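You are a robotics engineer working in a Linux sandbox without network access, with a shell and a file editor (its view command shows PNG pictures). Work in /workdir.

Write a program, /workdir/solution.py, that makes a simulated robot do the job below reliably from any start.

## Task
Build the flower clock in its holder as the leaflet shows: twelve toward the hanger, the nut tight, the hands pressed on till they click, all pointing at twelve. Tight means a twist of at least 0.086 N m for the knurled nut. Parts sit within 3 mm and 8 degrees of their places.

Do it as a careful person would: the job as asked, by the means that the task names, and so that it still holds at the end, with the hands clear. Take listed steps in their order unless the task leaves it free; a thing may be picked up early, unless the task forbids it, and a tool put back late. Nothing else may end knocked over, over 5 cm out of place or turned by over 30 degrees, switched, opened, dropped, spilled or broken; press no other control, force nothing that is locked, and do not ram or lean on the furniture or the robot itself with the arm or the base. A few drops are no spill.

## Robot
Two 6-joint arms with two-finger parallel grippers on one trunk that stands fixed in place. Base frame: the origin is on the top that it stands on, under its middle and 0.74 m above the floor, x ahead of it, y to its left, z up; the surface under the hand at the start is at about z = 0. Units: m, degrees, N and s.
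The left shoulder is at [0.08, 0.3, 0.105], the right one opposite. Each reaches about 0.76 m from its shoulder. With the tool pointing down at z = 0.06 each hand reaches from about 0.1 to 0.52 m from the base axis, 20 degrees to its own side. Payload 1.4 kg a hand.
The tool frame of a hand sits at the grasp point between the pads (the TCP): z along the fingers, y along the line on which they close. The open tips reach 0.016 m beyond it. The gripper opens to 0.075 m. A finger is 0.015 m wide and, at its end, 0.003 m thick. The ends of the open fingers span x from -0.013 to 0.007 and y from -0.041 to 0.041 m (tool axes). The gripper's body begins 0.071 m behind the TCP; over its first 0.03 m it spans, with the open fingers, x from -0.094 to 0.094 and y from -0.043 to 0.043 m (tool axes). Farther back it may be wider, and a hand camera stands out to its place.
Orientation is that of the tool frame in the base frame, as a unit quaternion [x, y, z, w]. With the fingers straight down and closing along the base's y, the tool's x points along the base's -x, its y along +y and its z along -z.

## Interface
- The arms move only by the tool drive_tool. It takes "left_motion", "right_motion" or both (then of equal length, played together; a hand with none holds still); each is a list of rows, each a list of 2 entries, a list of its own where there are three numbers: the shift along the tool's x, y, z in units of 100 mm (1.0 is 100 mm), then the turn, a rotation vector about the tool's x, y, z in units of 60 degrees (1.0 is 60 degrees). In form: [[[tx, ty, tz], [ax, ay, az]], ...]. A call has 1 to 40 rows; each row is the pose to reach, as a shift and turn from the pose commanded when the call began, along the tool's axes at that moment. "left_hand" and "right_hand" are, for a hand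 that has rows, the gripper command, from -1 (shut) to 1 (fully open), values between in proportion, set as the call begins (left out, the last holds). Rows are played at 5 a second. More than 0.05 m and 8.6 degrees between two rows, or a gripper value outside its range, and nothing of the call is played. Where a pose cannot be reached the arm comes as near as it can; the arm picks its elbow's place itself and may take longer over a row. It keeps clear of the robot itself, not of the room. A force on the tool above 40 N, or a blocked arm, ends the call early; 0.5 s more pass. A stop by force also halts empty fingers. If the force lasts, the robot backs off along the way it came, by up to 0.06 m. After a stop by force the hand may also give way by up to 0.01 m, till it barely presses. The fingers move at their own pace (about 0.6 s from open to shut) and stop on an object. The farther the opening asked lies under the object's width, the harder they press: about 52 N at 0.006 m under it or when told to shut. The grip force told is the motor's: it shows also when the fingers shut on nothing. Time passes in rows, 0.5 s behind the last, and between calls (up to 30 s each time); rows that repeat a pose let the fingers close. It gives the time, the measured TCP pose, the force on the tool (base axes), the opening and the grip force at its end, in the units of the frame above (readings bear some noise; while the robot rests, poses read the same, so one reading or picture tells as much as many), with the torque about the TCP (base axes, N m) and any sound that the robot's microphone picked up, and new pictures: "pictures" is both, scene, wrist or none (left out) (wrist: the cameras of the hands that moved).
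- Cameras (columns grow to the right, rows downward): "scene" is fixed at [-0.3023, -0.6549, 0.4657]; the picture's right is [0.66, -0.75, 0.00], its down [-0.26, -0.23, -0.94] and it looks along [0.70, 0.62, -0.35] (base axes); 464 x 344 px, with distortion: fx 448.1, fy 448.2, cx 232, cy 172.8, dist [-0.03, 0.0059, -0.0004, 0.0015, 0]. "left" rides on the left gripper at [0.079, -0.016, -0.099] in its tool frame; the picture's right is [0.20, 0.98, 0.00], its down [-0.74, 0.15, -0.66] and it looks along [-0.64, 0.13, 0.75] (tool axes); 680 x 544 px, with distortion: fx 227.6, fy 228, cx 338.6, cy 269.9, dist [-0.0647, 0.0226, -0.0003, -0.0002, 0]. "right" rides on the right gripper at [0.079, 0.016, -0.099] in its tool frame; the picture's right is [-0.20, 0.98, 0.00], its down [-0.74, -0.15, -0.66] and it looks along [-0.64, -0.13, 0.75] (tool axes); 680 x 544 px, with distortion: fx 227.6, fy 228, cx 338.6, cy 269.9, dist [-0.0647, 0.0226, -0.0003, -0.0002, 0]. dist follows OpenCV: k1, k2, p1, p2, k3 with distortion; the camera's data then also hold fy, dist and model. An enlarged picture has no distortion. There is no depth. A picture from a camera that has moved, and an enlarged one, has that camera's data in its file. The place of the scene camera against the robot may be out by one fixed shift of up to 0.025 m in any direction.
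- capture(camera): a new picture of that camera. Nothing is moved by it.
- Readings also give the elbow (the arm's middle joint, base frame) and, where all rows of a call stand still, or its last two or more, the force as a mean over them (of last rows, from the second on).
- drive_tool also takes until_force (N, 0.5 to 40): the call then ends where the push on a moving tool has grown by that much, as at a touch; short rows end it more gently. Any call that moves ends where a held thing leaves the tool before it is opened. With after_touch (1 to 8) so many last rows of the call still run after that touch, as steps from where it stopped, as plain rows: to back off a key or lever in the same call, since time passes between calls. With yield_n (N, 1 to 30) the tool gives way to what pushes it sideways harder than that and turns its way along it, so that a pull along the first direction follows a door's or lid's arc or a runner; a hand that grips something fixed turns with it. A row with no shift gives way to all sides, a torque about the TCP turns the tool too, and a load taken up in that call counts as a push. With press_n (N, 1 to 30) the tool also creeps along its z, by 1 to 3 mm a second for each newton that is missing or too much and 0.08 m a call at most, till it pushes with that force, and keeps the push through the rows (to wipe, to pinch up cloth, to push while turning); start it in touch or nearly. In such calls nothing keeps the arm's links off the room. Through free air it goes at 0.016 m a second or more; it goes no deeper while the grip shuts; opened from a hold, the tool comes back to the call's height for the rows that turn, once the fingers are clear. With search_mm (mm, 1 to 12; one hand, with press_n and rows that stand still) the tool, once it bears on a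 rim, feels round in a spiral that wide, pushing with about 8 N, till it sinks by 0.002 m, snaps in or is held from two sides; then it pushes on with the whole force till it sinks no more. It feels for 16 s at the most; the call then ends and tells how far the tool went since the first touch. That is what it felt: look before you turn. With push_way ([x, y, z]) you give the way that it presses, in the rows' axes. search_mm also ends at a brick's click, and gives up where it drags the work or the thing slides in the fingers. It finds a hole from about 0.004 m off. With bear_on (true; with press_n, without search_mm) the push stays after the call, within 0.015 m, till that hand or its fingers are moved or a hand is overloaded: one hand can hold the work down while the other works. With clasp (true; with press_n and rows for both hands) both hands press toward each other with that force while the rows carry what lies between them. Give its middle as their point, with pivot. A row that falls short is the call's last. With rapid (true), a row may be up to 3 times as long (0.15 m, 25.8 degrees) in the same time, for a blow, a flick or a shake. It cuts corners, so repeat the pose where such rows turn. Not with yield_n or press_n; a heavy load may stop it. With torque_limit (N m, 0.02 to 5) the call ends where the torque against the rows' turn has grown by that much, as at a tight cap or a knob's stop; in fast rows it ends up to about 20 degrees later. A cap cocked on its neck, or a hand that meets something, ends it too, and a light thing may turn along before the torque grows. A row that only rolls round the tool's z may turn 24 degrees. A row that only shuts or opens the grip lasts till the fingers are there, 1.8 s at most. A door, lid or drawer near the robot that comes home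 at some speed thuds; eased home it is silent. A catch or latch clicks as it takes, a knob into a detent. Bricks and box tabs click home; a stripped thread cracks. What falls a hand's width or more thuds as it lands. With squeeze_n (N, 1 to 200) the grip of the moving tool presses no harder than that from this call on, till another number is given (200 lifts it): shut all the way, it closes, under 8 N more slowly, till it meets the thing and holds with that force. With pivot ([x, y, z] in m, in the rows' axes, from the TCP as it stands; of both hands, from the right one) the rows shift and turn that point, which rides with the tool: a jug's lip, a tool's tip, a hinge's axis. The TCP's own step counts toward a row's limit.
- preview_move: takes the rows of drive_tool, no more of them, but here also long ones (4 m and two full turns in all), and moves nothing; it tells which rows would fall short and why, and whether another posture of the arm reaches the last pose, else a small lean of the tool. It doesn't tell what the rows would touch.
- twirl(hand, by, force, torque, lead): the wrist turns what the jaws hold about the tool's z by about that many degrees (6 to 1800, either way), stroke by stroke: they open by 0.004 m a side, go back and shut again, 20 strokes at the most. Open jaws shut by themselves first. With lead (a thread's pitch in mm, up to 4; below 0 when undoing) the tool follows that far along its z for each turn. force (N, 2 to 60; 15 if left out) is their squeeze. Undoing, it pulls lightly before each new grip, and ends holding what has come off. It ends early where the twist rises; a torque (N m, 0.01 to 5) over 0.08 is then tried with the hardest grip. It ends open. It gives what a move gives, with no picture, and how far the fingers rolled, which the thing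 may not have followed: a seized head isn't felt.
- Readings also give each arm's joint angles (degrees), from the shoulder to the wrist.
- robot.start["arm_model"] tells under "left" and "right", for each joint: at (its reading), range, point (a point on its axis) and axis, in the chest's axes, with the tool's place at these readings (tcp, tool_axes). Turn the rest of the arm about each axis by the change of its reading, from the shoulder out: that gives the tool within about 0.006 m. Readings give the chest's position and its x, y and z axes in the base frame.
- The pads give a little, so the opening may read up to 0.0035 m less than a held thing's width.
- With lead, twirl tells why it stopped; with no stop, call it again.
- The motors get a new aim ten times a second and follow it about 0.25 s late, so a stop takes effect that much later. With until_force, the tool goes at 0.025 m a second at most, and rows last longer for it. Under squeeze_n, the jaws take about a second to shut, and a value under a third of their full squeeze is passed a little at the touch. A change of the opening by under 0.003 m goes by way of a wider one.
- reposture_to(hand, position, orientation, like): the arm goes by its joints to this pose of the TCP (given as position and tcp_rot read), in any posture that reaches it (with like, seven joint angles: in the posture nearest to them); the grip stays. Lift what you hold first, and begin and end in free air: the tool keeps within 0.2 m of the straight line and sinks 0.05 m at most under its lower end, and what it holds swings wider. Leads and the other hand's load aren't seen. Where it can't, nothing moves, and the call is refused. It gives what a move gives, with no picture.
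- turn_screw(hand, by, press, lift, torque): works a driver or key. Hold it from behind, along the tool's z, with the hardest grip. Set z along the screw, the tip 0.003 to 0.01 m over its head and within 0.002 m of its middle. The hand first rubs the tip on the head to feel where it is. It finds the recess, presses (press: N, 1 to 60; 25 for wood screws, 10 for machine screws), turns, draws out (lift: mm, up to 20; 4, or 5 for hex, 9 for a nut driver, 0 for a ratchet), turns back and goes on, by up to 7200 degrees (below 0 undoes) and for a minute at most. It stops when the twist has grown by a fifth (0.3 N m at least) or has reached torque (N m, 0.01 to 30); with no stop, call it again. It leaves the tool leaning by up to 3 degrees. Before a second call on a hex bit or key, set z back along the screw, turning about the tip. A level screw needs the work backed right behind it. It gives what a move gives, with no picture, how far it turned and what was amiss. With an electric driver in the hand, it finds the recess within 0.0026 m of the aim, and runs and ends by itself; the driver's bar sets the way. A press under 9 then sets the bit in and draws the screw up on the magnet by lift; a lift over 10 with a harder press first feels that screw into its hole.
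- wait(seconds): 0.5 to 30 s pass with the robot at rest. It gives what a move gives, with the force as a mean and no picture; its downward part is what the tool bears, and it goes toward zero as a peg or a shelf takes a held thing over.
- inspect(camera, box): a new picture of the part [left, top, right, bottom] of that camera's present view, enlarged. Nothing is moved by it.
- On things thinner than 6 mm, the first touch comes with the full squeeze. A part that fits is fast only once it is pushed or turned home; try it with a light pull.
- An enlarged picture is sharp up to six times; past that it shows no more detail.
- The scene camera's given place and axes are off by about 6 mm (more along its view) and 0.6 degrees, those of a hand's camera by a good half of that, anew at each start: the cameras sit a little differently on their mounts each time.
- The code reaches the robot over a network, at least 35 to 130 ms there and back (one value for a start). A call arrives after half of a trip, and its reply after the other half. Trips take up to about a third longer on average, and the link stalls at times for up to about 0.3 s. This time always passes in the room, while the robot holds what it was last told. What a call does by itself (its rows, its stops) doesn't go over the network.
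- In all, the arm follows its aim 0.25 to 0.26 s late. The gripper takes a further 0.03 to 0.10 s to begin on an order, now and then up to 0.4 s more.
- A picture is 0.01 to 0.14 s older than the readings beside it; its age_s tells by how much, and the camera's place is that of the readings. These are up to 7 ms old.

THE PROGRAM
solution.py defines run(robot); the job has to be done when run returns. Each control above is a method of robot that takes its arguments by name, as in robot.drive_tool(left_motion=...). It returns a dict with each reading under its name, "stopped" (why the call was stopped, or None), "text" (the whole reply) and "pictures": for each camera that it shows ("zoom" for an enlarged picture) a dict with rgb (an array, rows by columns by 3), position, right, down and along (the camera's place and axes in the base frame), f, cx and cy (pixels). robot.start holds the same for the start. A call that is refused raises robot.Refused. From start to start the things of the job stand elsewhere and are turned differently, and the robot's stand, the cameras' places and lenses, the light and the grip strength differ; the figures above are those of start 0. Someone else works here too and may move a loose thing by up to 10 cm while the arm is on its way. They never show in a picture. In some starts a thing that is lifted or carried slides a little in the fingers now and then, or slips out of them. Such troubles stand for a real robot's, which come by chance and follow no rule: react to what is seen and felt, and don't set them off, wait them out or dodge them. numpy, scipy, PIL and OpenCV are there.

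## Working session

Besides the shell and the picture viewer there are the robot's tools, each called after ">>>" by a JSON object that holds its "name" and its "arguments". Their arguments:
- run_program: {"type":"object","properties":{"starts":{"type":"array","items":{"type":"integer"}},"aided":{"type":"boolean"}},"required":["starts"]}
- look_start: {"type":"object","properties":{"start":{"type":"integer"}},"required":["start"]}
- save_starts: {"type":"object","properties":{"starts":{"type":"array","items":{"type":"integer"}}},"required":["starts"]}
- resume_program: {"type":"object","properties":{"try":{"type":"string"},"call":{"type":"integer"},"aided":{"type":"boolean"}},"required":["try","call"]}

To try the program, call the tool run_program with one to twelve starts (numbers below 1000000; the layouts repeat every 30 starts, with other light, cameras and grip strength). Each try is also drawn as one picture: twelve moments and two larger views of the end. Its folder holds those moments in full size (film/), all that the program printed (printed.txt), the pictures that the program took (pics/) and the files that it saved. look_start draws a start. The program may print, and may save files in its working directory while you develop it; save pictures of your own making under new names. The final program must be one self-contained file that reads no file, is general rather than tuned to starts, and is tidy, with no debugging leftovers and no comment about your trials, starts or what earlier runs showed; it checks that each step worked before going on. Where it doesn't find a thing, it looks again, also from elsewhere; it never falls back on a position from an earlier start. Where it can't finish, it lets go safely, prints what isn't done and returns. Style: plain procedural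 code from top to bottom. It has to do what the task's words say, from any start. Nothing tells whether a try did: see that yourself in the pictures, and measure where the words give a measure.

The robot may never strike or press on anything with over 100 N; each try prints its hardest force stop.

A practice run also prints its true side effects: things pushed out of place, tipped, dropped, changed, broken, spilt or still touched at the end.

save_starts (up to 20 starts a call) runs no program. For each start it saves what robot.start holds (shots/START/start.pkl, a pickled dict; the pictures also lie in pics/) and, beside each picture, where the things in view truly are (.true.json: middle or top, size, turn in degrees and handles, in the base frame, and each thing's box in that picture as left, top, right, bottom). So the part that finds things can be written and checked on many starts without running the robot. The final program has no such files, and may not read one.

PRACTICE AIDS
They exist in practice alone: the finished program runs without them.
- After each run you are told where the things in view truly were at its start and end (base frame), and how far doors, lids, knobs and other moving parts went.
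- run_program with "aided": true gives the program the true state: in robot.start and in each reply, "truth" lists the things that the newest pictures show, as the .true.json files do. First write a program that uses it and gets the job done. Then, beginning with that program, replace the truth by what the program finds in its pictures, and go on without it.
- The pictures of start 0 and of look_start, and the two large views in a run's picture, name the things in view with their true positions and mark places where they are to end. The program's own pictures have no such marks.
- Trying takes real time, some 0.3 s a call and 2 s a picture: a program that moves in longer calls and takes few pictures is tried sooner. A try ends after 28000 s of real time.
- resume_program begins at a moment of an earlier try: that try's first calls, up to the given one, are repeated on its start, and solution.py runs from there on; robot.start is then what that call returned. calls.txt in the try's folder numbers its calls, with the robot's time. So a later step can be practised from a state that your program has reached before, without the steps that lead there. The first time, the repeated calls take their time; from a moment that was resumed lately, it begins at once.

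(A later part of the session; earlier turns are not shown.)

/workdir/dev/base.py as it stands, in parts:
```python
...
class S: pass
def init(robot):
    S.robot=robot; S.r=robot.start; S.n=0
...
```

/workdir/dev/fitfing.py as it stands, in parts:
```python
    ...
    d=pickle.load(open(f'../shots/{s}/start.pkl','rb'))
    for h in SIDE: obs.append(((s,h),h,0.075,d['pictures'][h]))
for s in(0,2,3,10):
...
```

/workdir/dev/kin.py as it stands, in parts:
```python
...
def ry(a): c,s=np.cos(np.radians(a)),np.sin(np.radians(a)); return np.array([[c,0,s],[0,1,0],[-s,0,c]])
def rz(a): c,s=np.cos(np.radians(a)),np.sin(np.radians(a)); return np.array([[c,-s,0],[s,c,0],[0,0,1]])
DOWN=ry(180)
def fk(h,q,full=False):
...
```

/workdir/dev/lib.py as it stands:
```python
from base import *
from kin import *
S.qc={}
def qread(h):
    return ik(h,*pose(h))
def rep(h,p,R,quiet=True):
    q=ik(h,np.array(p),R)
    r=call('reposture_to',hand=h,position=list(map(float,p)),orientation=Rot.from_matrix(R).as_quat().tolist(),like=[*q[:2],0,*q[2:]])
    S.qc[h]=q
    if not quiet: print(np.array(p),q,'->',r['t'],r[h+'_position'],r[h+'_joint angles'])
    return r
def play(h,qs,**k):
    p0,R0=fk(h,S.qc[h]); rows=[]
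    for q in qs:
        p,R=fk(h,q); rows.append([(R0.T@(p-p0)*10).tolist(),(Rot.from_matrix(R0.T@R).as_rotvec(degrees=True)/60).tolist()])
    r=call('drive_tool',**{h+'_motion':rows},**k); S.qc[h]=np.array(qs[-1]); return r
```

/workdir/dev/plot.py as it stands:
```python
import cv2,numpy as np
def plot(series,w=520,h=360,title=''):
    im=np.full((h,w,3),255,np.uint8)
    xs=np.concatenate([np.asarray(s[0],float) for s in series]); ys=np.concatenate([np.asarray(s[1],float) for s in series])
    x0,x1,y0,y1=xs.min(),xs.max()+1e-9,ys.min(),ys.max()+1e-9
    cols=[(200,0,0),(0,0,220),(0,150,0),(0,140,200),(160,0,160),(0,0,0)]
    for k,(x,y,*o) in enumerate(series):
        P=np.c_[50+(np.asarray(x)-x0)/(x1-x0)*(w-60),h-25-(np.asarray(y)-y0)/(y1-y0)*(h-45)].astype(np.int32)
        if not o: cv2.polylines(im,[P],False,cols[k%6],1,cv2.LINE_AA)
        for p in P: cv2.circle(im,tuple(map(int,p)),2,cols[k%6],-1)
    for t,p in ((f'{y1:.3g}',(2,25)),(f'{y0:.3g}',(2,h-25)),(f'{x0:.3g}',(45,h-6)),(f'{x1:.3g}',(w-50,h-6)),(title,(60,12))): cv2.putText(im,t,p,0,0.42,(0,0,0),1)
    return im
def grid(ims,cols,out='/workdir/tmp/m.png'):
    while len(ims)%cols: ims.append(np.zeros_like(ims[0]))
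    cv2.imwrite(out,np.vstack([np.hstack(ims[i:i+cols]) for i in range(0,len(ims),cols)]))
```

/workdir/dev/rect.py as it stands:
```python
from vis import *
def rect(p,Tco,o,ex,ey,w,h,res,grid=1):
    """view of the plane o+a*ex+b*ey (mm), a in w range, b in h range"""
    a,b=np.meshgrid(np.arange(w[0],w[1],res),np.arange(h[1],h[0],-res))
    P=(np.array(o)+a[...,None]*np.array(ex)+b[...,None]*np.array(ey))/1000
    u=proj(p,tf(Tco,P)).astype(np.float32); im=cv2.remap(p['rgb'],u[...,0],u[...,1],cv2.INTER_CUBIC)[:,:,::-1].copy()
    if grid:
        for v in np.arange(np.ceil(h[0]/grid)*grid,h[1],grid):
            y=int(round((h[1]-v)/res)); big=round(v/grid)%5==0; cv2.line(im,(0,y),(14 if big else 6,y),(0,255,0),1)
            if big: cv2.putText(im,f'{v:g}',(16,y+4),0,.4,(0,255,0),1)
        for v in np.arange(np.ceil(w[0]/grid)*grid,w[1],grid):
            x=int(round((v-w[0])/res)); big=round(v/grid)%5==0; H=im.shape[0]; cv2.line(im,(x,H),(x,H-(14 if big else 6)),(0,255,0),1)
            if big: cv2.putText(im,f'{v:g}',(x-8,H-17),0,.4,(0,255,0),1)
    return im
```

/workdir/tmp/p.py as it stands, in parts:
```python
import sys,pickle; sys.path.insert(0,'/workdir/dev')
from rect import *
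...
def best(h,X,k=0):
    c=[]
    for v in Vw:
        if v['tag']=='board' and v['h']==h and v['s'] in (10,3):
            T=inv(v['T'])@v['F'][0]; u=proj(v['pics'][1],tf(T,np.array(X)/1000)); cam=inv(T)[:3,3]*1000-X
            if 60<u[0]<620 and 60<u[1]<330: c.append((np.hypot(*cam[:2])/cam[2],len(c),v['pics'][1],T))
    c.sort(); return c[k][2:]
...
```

```bash
cd /workdir; sed -i "s/ and v\['s'\] in (10,3)//; s/60<u\[1\]<330/60<u[1]<(330 if X[0]<50 else 500)/" tmp/p.py; python3 tmp/p.py && python3 -c "
import cv2,numpy as np
a=cv2.imread('tmp/m.png'); b=cv2.imread('tmp/m2.png'); a[-650:,-650:][200:]=0
cv2.imwrite('tmp/m.png',a)"
```

```text
Traceback (most recent call last):
  File "/workdir/tmp/p.py", line 14, in <module>
    r3=np.hstack([R('right',[-45,-90,26],(-9,53),(-18,18),.08),R('right',[-45,30,25],(-9,37),(-18,18),.08,-1),R('right',[-60,85,28],(-20,20),(-18,18),.08,-1)])
                  ~^^^^^^^^^^^^^^^^^^^^^^^^^^^^^^^^^^^^^^^^^^^
  File "/workdir/tmp/p.py", line 11, in <lambda>
    R=lambda h,X,w,hh,res,k=0: rect(*best(h,X,k),X,[1,0,0],[0,1,0],w,hh,res)
                                     ~~~~^^^^^^^
  File "/workdir/tmp/p.py", line 10, in best
    c.sort(); return c[k][2:]
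                     ~^^^
IndexError: list index out of range
```

```bash
cd /workdir; sed -i "s/60<u\[0\]<620/20<u[0]<660/; s/(330 if X\[0\]<50 else 500)/(330 if X[0]<50 and X[1]>-80 else 500)/" tmp/p.py; python3 tmp/p.py && python3 -c "
import cv2,numpy as np
a=cv2.imread('tmp/m.png'); b=cv2.imread('tmp/m2.png'); a[-450:,-450:]=cv2.resize(b,(450,450),interpolation=cv2.INTER_AREA)
cv2.imwrite('tmp/m.png',a)" && echo ok
```

```text
ok
```

View /workdir/tmp/m.png

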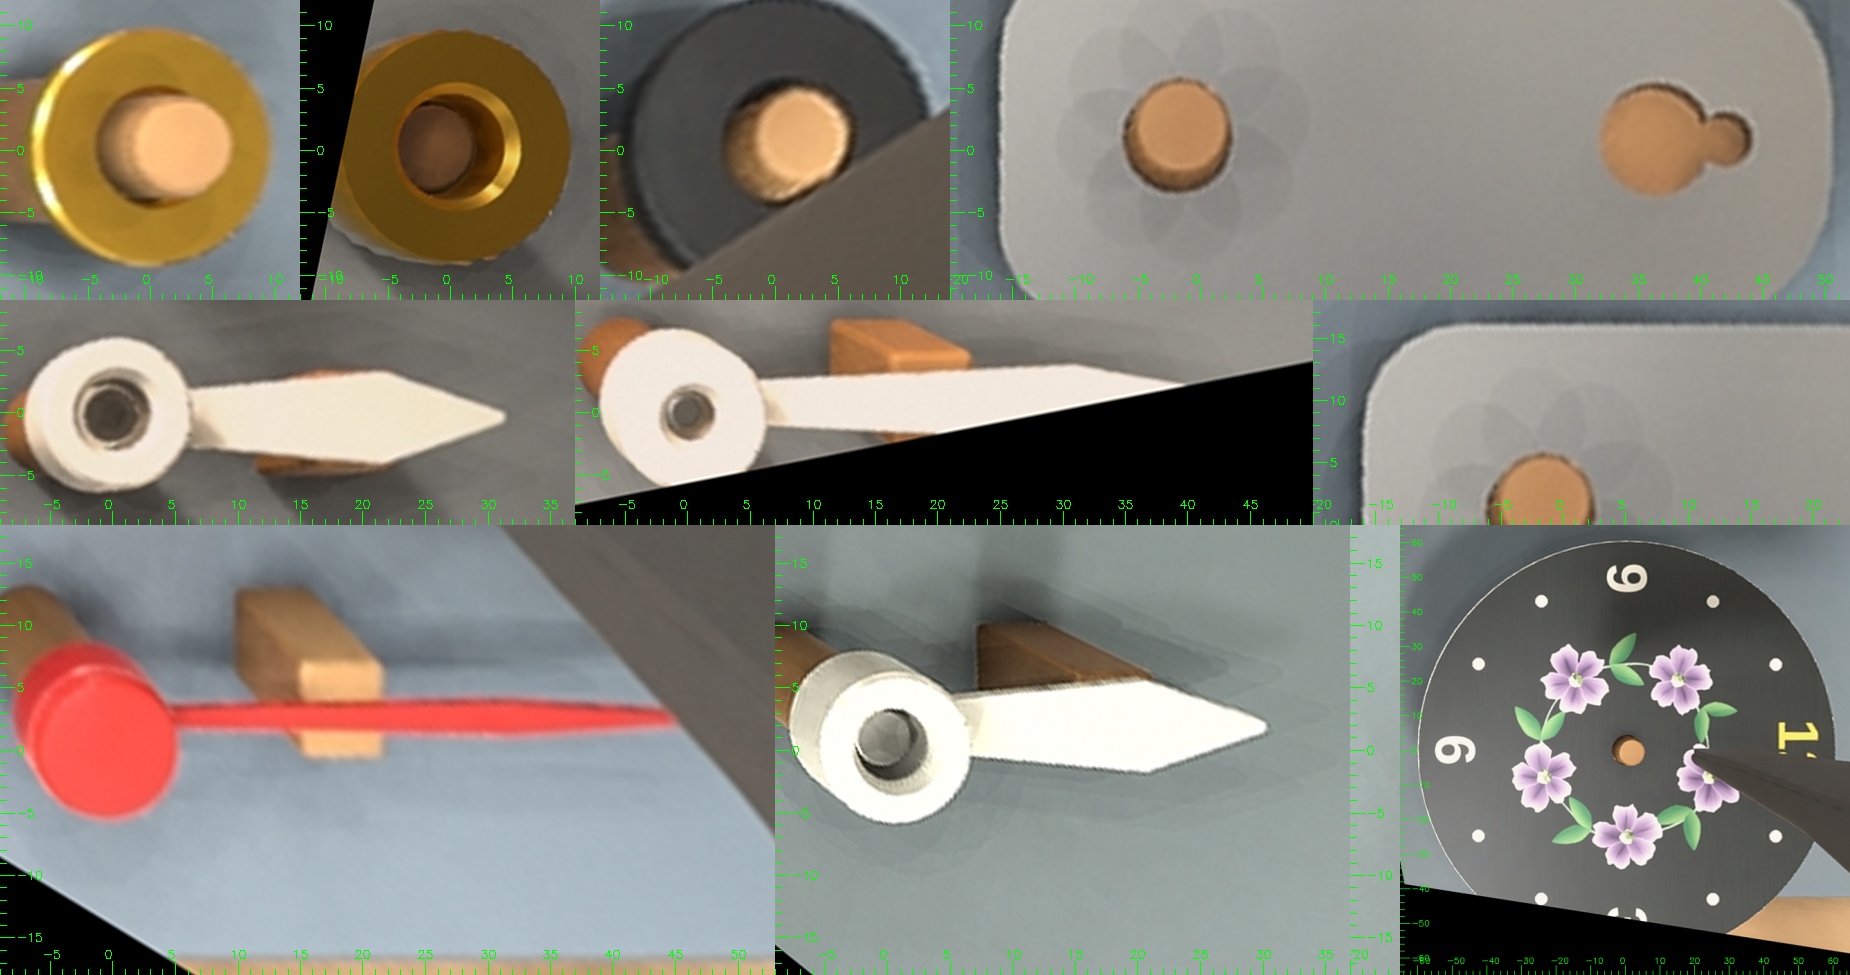

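```bash
cd /workdir; cat > solution.py <<'E'
import sys; sys.path.insert(0,'/workdir/dev')
from lib import *
def run(robot):
    init(robot); h='right'; log=[]
    mode=int(round(robot.start['pictures']['scene']['position'][0]*100))
    mode={-30:0,-56:1,-34:2,-31:3}[mode]
    r=rep(h,[0.30,-0.02,0.125],rz(20)@ry(-10)@DOWN)
    def rec(tag,r): log.append((tag,S.qc[h].copy(),qread(h),r[h+'_ft_force'],r[h+'_moment'],r[h+'_position'],r['t']))
    rng=np.random.default_rng(0)
    if mode==0:
        for j,st,n in ((1,.12,24),(2,.08,14)):
            for d in [-1]*n+[1]*int(n*1.8)+[-1]*n:
                q=S.qc[h].copy(); q[j]+=d*st; rec(f'ramp{j}',play(h,[q]))
    if mode==1:
        for j,As in ((1,np.arange(1.0,3.3,.2)),(2,np.arange(.5,1.7,.1))):
            for A in As:
                for d in (-1,-1,1,1):
                    q=qread(h); q0=S.qc[h].copy(); q0[j]=q[j]; q1=q0.copy(); q1[j]+=d*A
                    r=play(h,[q1,q0]); rec(f'pulse{j}',r); log[-1]+=(d*A,qread(h)[j]-q[j])
    if mode==2:
        q0=S.qc[h].copy(); db=np.array([.45,1.5,.8,.9,.8,.8])
        for k in range(60):
            q=q0+rng.uniform(-1,1,6)*[.5,.7,.7,1,1,1]; N=[0,8,16][k%3]
            r=play(h,[q+db*1.8*(1-i/N*.8)*(-1)**i for i in range(N)]+[q]); rec(f'dith{N}',r)
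    if mode==3:
        q0=S.qc[h].copy()
        for k in range(14):
            for n in (1,4,10):
                q=q0+np.array([2,-3,-3,5,5,5]); play(h,[q,q])
                r=play(h,[q+(q0-q)*(i+1)/n for i in range(n)]); rec(f'rep{n}',r)
    pickle.dump(log,open(f'log{mode}.pkl','wb'))
E
```

```text
(no output)
```

>>> {"name": "run_program", "arguments": {"starts": [0,2,3,4], "aided": true}}

```text
start 0: the program ran to its end; ended at 122 s after 145 calls; force stops 0; side effects: none; picture: runs/008_start0/film.png
truly, at the start (base frame, m): steel hanger middle [0.291, 0.374, 0.021], turned -76.0 degrees; rubber gasket middle [0.399, 0.4, 0.021], turned -76.0 degrees; dial spacer middle [0.381, -0.286, 0.012], turned -74.0 degrees; flowered dial middle [0.326, 0.254, 0.064], turned -76.0 degrees; brass washer middle [0.304, -0.25, 0.021], turned -82.0 degrees; knurled nut middle [0.244, -0.258, 0.024], turned -82.0 degrees; hour hand middle [0.28, -0.309, 0.023], turned -82.0 degrees; minute hand middle [0.295, -0.368, 0.023], turned -82.0 degrees; second hand middle [0.305, -0.427, 0.023], turned -82.0 degrees; dial board middle [0.348, 0.311, 0.034], turned -76.0 degrees; hands board middle [0.315, -0.335, 0.012], turned -82.0 degrees; clock movement middle [0.355, -0.01, 0.067], turned -90.0 degrees; clock leaflet middle [0.604, -0.068, 0.133], turned -87.0 degrees; clock holder middle [0.355, -0.01, 0.024], turned -90.0 degrees; cork block middle [0.615, 0.61, 0.018], turned -102.0 degrees; cd spindle middle [0.625, -0.63, 0.043], turned 90.0 degrees
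truly, at the end (base frame, m): steel hanger middle [0.291, 0.374, 0.021], turned -76.0 degrees; rubber gasket middle [0.399, 0.4, 0.021], turned -76.0 degrees; dial spacer middle [0.381, -0.286, 0.012], turned -74.0 degrees; flowered dial middle [0.326, 0.254, 0.064], turned -76.0 degrees; brass washer middle [0.304, -0.25, 0.021], turned -82.0 degrees; knurled nut middle [0.244, -0.258, 0.024], turned -82.0 degrees; hour hand middle [0.28, -0.309, 0.023], turned -82.0 degrees; minute hand middle [0.295, -0.368, 0.023], turned -82.0 degrees; second hand middle [0.305, -0.427, 0.023], turned -82.0 degrees; clock movement middle [0.355, -0.01, 0.067], turned -90.0 degrees; dial board middle [0.348, 0.311, 0.034], turned -76.0 degrees; clock holder middle [0.355, -0.01, 0.024], turned -90.0 degrees; clock leaflet middle [0.604, -0.068, 0.133], turned -87.0 degrees; hands board middle [0.315, -0.335, 0.012], turned -82.0 degrees; cork block middle [0.615, 0.61, 0.018], turned -102.0 degrees

start 2: the program ran to its end; ended at 99 s after 97 calls; force stops 0; side effects: none; picture: runs/008_start2/film.png
truly, at the start (base frame, m): steel hanger middle [0.329, 0.452, 0.021], turned -120.0 degrees; rubber gasket middle [0.425, 0.396, 0.021], turned -120.0 degrees; dial spacer middle [0.228, 0.003, 0.004], turned -65.0 degrees; flowered dial middle [0.271, 0.341, 0.064], turned -120.0 degrees; brass washer middle [0.368, -0.203, 0.021], turned -111.0 degrees; knurled nut middle [0.312, -0.182, 0.024], turned -111.0 degrees; hour hand middle [0.32, -0.243, 0.023], turned -111.0 degrees; minute hand middle [0.305, -0.302, 0.023], turned -111.0 degrees; second hand middle [0.285, -0.359, 0.023], turned -111.0 degrees; hands board middle [0.338, -0.283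, 0.012], turned -111.0 degrees; dial board middle [0.327, 0.366, 0.034], turned -120.0 degrees; clock movement middle [0.355, 0.04, 0.067], turned -90.0 degrees; clock holder middle [0.355, 0.04, 0.024], turned -90.0 degrees; clock leaflet middle [0.608, 0.001, 0.133], turned -93.0 degrees; cd spindle middle [0.625, -0.58, 0.043], turned 90.0 degrees; cork block middle [0.615, 0.66, 0.018], turned -102.0 degrees
truly, at the end (base frame, m): steel hanger middle [0.329, 0.452, 0.021], turned -120.0 degrees; rubber gasket middle [0.425, 0.396, 0.021], turned -120.0 degrees; dial spacer middle [0.228, 0.003, 0.004], turned -65.0 degrees; flowered dial middle [0.271, 0.341, 0.064], turned -120.0 degrees; brass washer middle [0.368, -0.203, 0.021], turned -111.0 degrees; knurled nut middle [0.312, -0.182, 0.024], turned -111.0 degrees; hour hand middle [0.32, -0.243, 0.023], turned -111.0 degrees; minute hand middle [0.305, -0.302, 0.023], turned -111.0 degrees; second hand middle [0.285, -0.359, 0.023], turned -111.0 degrees; clock movement middle [0.355, 0.04, 0.067], turned -90.0 degrees; clock holder middle [0.355, 0.04, 0.024], turned -90.0 degrees; dial board middle [0.327, 0.366, 0.034], turned -120.0 degrees; hands board middle [0.338, -0.283, 0.012], turned -111.0 degrees; clock leaflet middle [0.608, 0.001, 0.133], turned -93.0 degrees; cork block middle [0.615, 0.66, 0.018], turned -102.0 degrees

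start 3: the program crashed; ended at 2 s after 3 calls; force stops 0; side effects: none; picture: runs/008_start3/film.png
truly, at the start (base frame, m): steel hanger middle [0.364, 0.446, 0.021], turned -127.0 degrees; rubber gasket middle [0.453, 0.379, 0.021], turned -127.0 degrees; dial spacer middle [0.462, -0.002, 0.004], turned 97.0 degrees; flowered dial middle [0.294, 0.343, 0.064], turned -127.0 degrees; brass washer middle [0.332, -0.166, 0.021], turned -67.0 degrees; knurled nut middle [0.276, -0.189, 0.024], turned -67.0 degrees; hour hand middle [0.324, -0.229, 0.023], turned -67.0 degrees; minute hand middle [0.354, -0.281, 0.023], turned -67.0 degrees; second hand middle [0.379, -0.336, 0.023], turned -67.0 degrees; hands board middle [0.365, -0.244, 0.012], turned -67.0 degrees; dial board middle [0.352, 0.362, 0.034], turned -127.0 degrees; clock movement middle [0.355, 0.09, 0.067], turned -90.0 degrees; clock holder middle [0.355, 0.09, 0.024], turned -90.0 degrees; clock leaflet middle [0.632, 0.084, 0.133], turned -91.0 degrees; cd spindle middle [0.625, -0.53, 0.043], turned 90.0 degrees; disc board middle [0.485, -0.225, -0.281], turned -90.0 degrees
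truly, at the end (base frame, m): steel hanger middle [0.364, 0.446, 0.021], turned -127.0 degrees; rubber gasket middle [0.453, 0.379, 0.021], turned -127.0 degrees; dial spacer middle [0.462, -0.002, 0.004], turned 97.0 degrees; flowered dial middle [0.294, 0.343, 0.064], turned -127.0 degrees; brass washer middle [0.332, -0.166, 0.021], turned -67.0 degrees; knurled nut middle [0.276, -0.189, 0.024], turned -67.0 degrees; hour hand middle [0.324, -0.229, 0.023], turned -67.0 degrees; minute hand middle [0.354, -0.281, 0.023], turned -67.0 degrees; second hand middle [0.379, -0.336, 0.023], turned -67.0 degrees; dial board middle [0.352, 0.362, 0.034], turned -127.0 degrees; clock movement middle [0.355, 0.09, 0.067], turned -90.0 degrees; clock holder middle [0.355, 0.09, 0.024], turned -90.0 degrees; hands board middle [0.365, -0.244, 0.012], turned -67.0 degrees; clock leaflet middle [0.632, 0.084, 0.133], turned -91.0 degrees
Traceback (most recent call last):
  File "solution.py", line 24, in run
    r=play(h,[q+db*1.8*(1-i/N*.8)*(-1)**i for i in range(N)]+[q]); rec(f'dith{N}',r)
  File "/workdir/dev/lib.py", line 16, in play
    r=call('drive_tool',**{h+'_motion':rows},**k); S.qc[h]=np.array(qs[-1]); return r
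  File "/workdir/dev/base.py", line 11, in call
    r=getattr(S.robot,name)(**k); S.n+=1
Refused: row 1 steps farther than a row can; nothing moved

start 4: the program ran to its end; ended at 115 s after 85 calls; force stops 0; side effects: none; picture: runs/008_start4/film.png
truly, at the start (base frame, m): steel hanger middle [0.328, 0.301, 0.021], turned -83.0 degrees; rubber gasket middle [0.438, 0.314, 0.021], turned -83.0 degrees; dial spacer middle [0.324, -0.146, 0.004], turned 64.0 degrees; flowered dial middle [0.349, 0.178, 0.064], turned -83.0 degrees; brass washer middle [0.324, -0.242, 0.021], turned -78.0 degrees; knurled nut middle [0.266, -0.255, 0.024], turned -78.0 degrees; hour hand middle [0.305, -0.303, 0.023], turned -78.0 degrees; minute hand middle [0.324, -0.36, 0.023], turned -78.0 degrees; second hand middle [0.338, -0.418, 0.023], turned -78.0 degrees; dial board middle [0.377, 0.231, 0.034], turned -83.0 degrees; hands board middle [0.342, -0.326, 0.012], turned -78.0 degrees; clock movement middle [0.355, -0.01, 0.067], turned -90.0 degrees; clock holder middle [0.355, -0.01, 0.024], turned -90.0 degrees; clock leaflet middle [0.629, 0.072, 0.133], turned -90.0 degrees; cork block middle [0.615, 0.61, 0.018], turned -102.0 degrees; cd spindle middle [0.625, -0.63, 0.043], turned 90.0 degrees
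truly, at the end (base frame, m): steel hanger middle [0.328, 0.301, 0.021], turned -83.0 degrees; rubber gasket middle [0.438, 0.314, 0.021], turned -83.0 degrees; dial spacer middle [0.324, -0.146, 0.004], turned 64.0 degrees; flowered dial middle [0.349, 0.178, 0.064], turned -83.0 degrees; brass washer middle [0.324, -0.242, 0.021], turned -78.0 degrees; knurled nut middle [0.266, -0.255, 0.024], turned -78.0 degrees; hour hand middle [0.305, -0.303, 0.023], turned -78.0 degrees; minute hand middle [0.324, -0.36, 0.023], turned -78.0 degrees; second hand middle [0.338, -0.418, 0.023], turned -78.0 degrees; clock movement middle [0.355, -0.01, 0.067], turned -90.0 degrees; dial board middle [0.377, 0.231, 0.034], turned -83.0 degrees; clock holder middle [0.355, -0.01, 0.024], turned -90.0 degrees; clock leaflet middle [0.629, 0.072, 0.133], turned -90.0 degrees; hands board middle [0.342, -0.326, 0.012], turned -78.0 degrees; cork block middle [0.615, 0.61, 0.018], turned -102.0 degrees
```

```bash
cd /workdir; cat > tmp/p.py <<'E'
import sys,glob,pickle; sys.path.insert(0,'/workdir/dev')
from plot import *
from kin import *
L=sum([pickle.load(open(sorted(glob.glob(f'runs/*/log{m}.pkl'))[-1],'rb')) for m in range(4)],[])
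ims=[]
for j in (1,2):
    l=[x for x in L if x[0]==f'ramp{j}']; c=np.array([x[1][j] for x in l]); m=np.array([x[2][j] for x in l])
    ims.append(plot([(range(len(l)),c-c[0]),(range(len(l)),m-c[0])],title=f'j{j+1}'))
for j in (1,2):
    l=[x for x in L if x[0]==f'pulse{j}']; ims.append(plot([([x[7] for x in l],[x[8] for x in l],0)],title=f'pulse j{j+1}'))
grid(ims,2)
for t in('dith0','dith8','dith16','rep1','rep4','rep10'):
    l=[x for x in L if x[0]==t]; e=np.array([x[2]-x[1] for x in l]); p=np.array([np.array(x[5])-fk('right',x[1])[0] for x in l])*1000
    print(t,e.mean(0).round(2),e.std(0).round(2),p.mean(0).round(1),p.std(0).round(2))
L0=pickle.load(open('runs/006_start0/log.pkl','rb'))
def jac(q):
    p,R=fk('right',q); J=[]
    for e in np.eye(6):
        p2,R2=fk('right',q+e*.01); J.append(np.r_[p2-p,Rot.from_matrix(R2@R.T).as_rotvec()]/np.radians(.01))
    return np.array(J)
LL=L0+[x for x in L if x[0][:4]=='ramp']
tau=np.array([jac(x[2])@np.r_[x[3],x[4]] for x in LL]); d=np.radians([x[1]-x[2] for x in LL])
for j in range(6):
    A=np.c_[d[:,j],np.ones(len(d))]; k=np.linalg.lstsq(A,tau[:,j],rcond=None)[0]; print(j,k,(tau[:,j]-A@k).std())
E
python3 tmp/p.py
```

```text
Traceback (most recent call last):
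  File "/workdir/tmp/p.py", line 4, in <module>
    L=sum([pickle.load(open(sorted(glob.glob(f'runs/*/log{m}.pkl'))[-1],'rb')) for m in range(4)],[])
                            ~~~~~~~~~~~~~~~~~~~~~~~~~~~~~~~~~~~~~~~^^^^
IndexError: list index out of range
```

View /workdir/tmp/m.png

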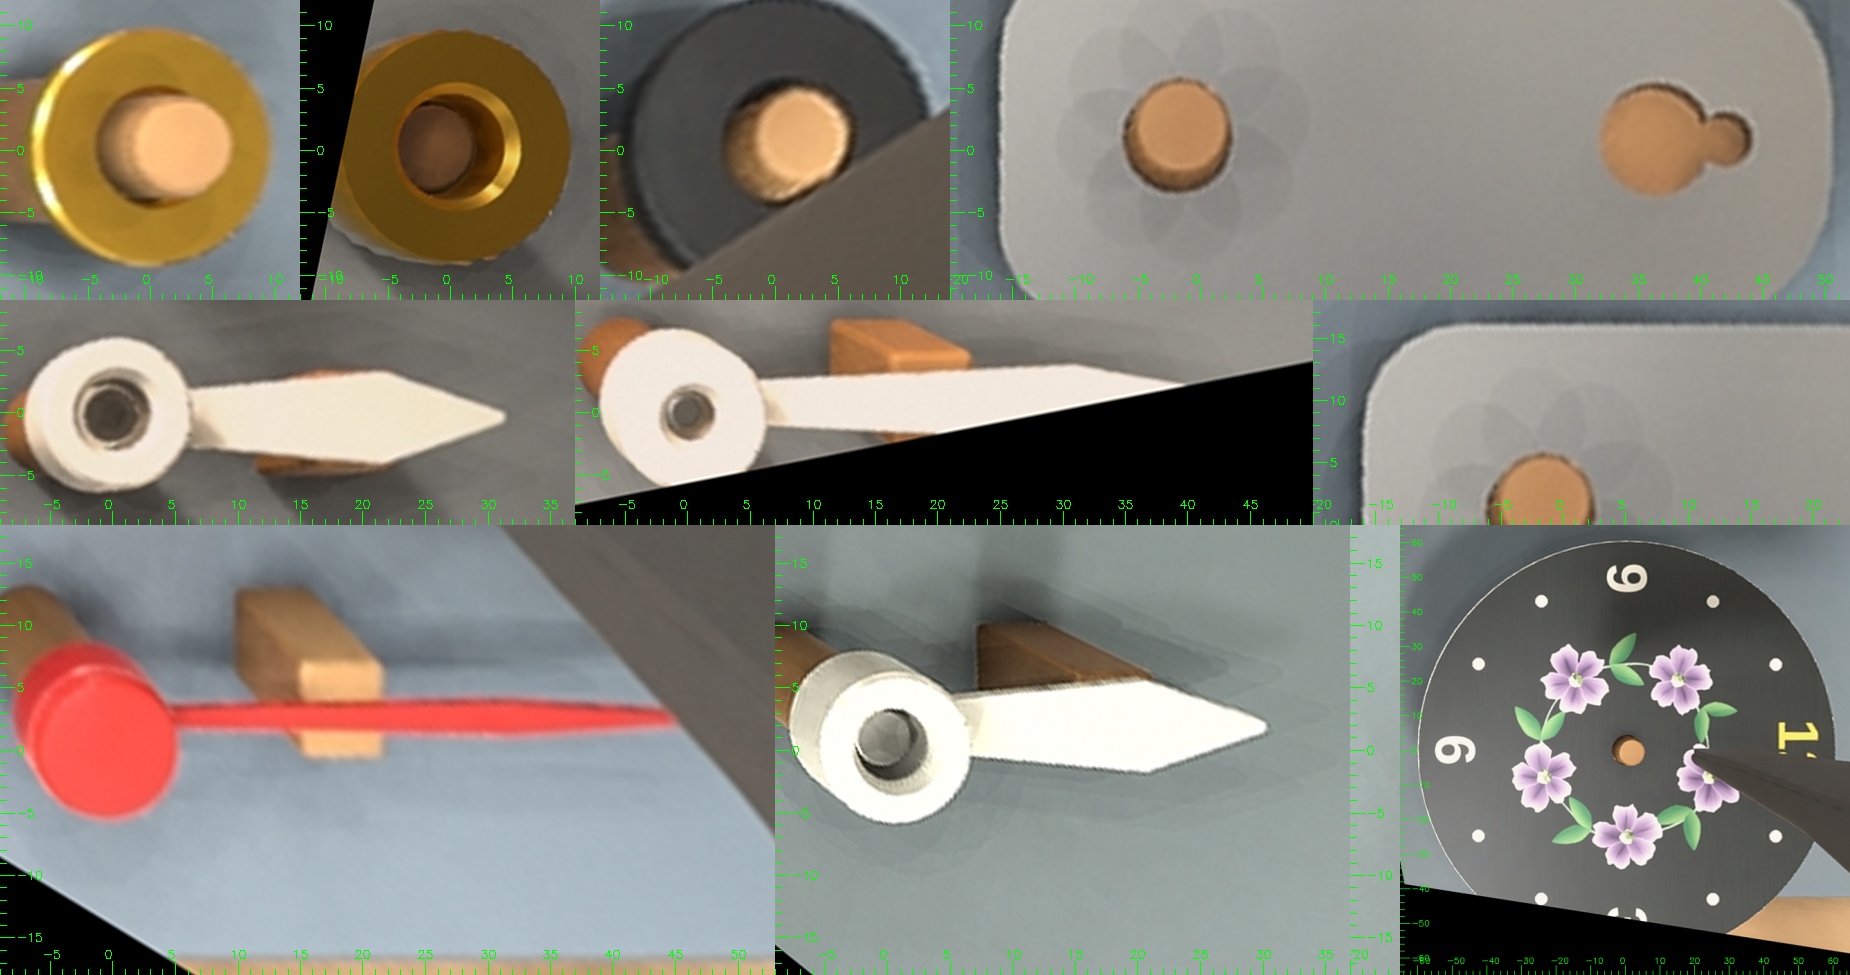

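```bash
cd /workdir; rm -f tmp/m.png; sed -i "s/for m in range(4)/for m in (0,1,3)/; s/'dith0','dith8','dith16',//" tmp/p.py; python3 tmp/p.py
```

```text
rep1 [ 0.36 -0.96 -0.59  1.26  1.26  1.44] [0.17 0.21 0.51 0.33 0.09 0.21] [-1.7 -2.5  8.3] [0.92 0.9  1.44]
rep4 [ 0.56 -0.98 -0.45  0.75  0.85  1.12] [0.11 0.27 0.41 0.25 0.08 0.14] [-2.4  0.1  7.8] [0.76 1.   0.75]
rep10 [ 0.51 -0.91 -0.64  0.72  0.7   0.94] [0.13 0.17 0.3  0.19 0.1  0.14] [-1.8  0.7  8.3] [0.73 0.76 0.65]
0 [-23.727   -0.0257] 0.16814169355755876
1 [4.1938 0.0428] 0.29223563577423484
2 [-85.8059  -0.2588] 0.5902797541495614
3 [17.1505 -0.2483] 0.5619948696838931
4 [-4.8011  0.0042] 0.09839081037240562
5 [-3.5347  0.0135] 0.05899548099800577
```

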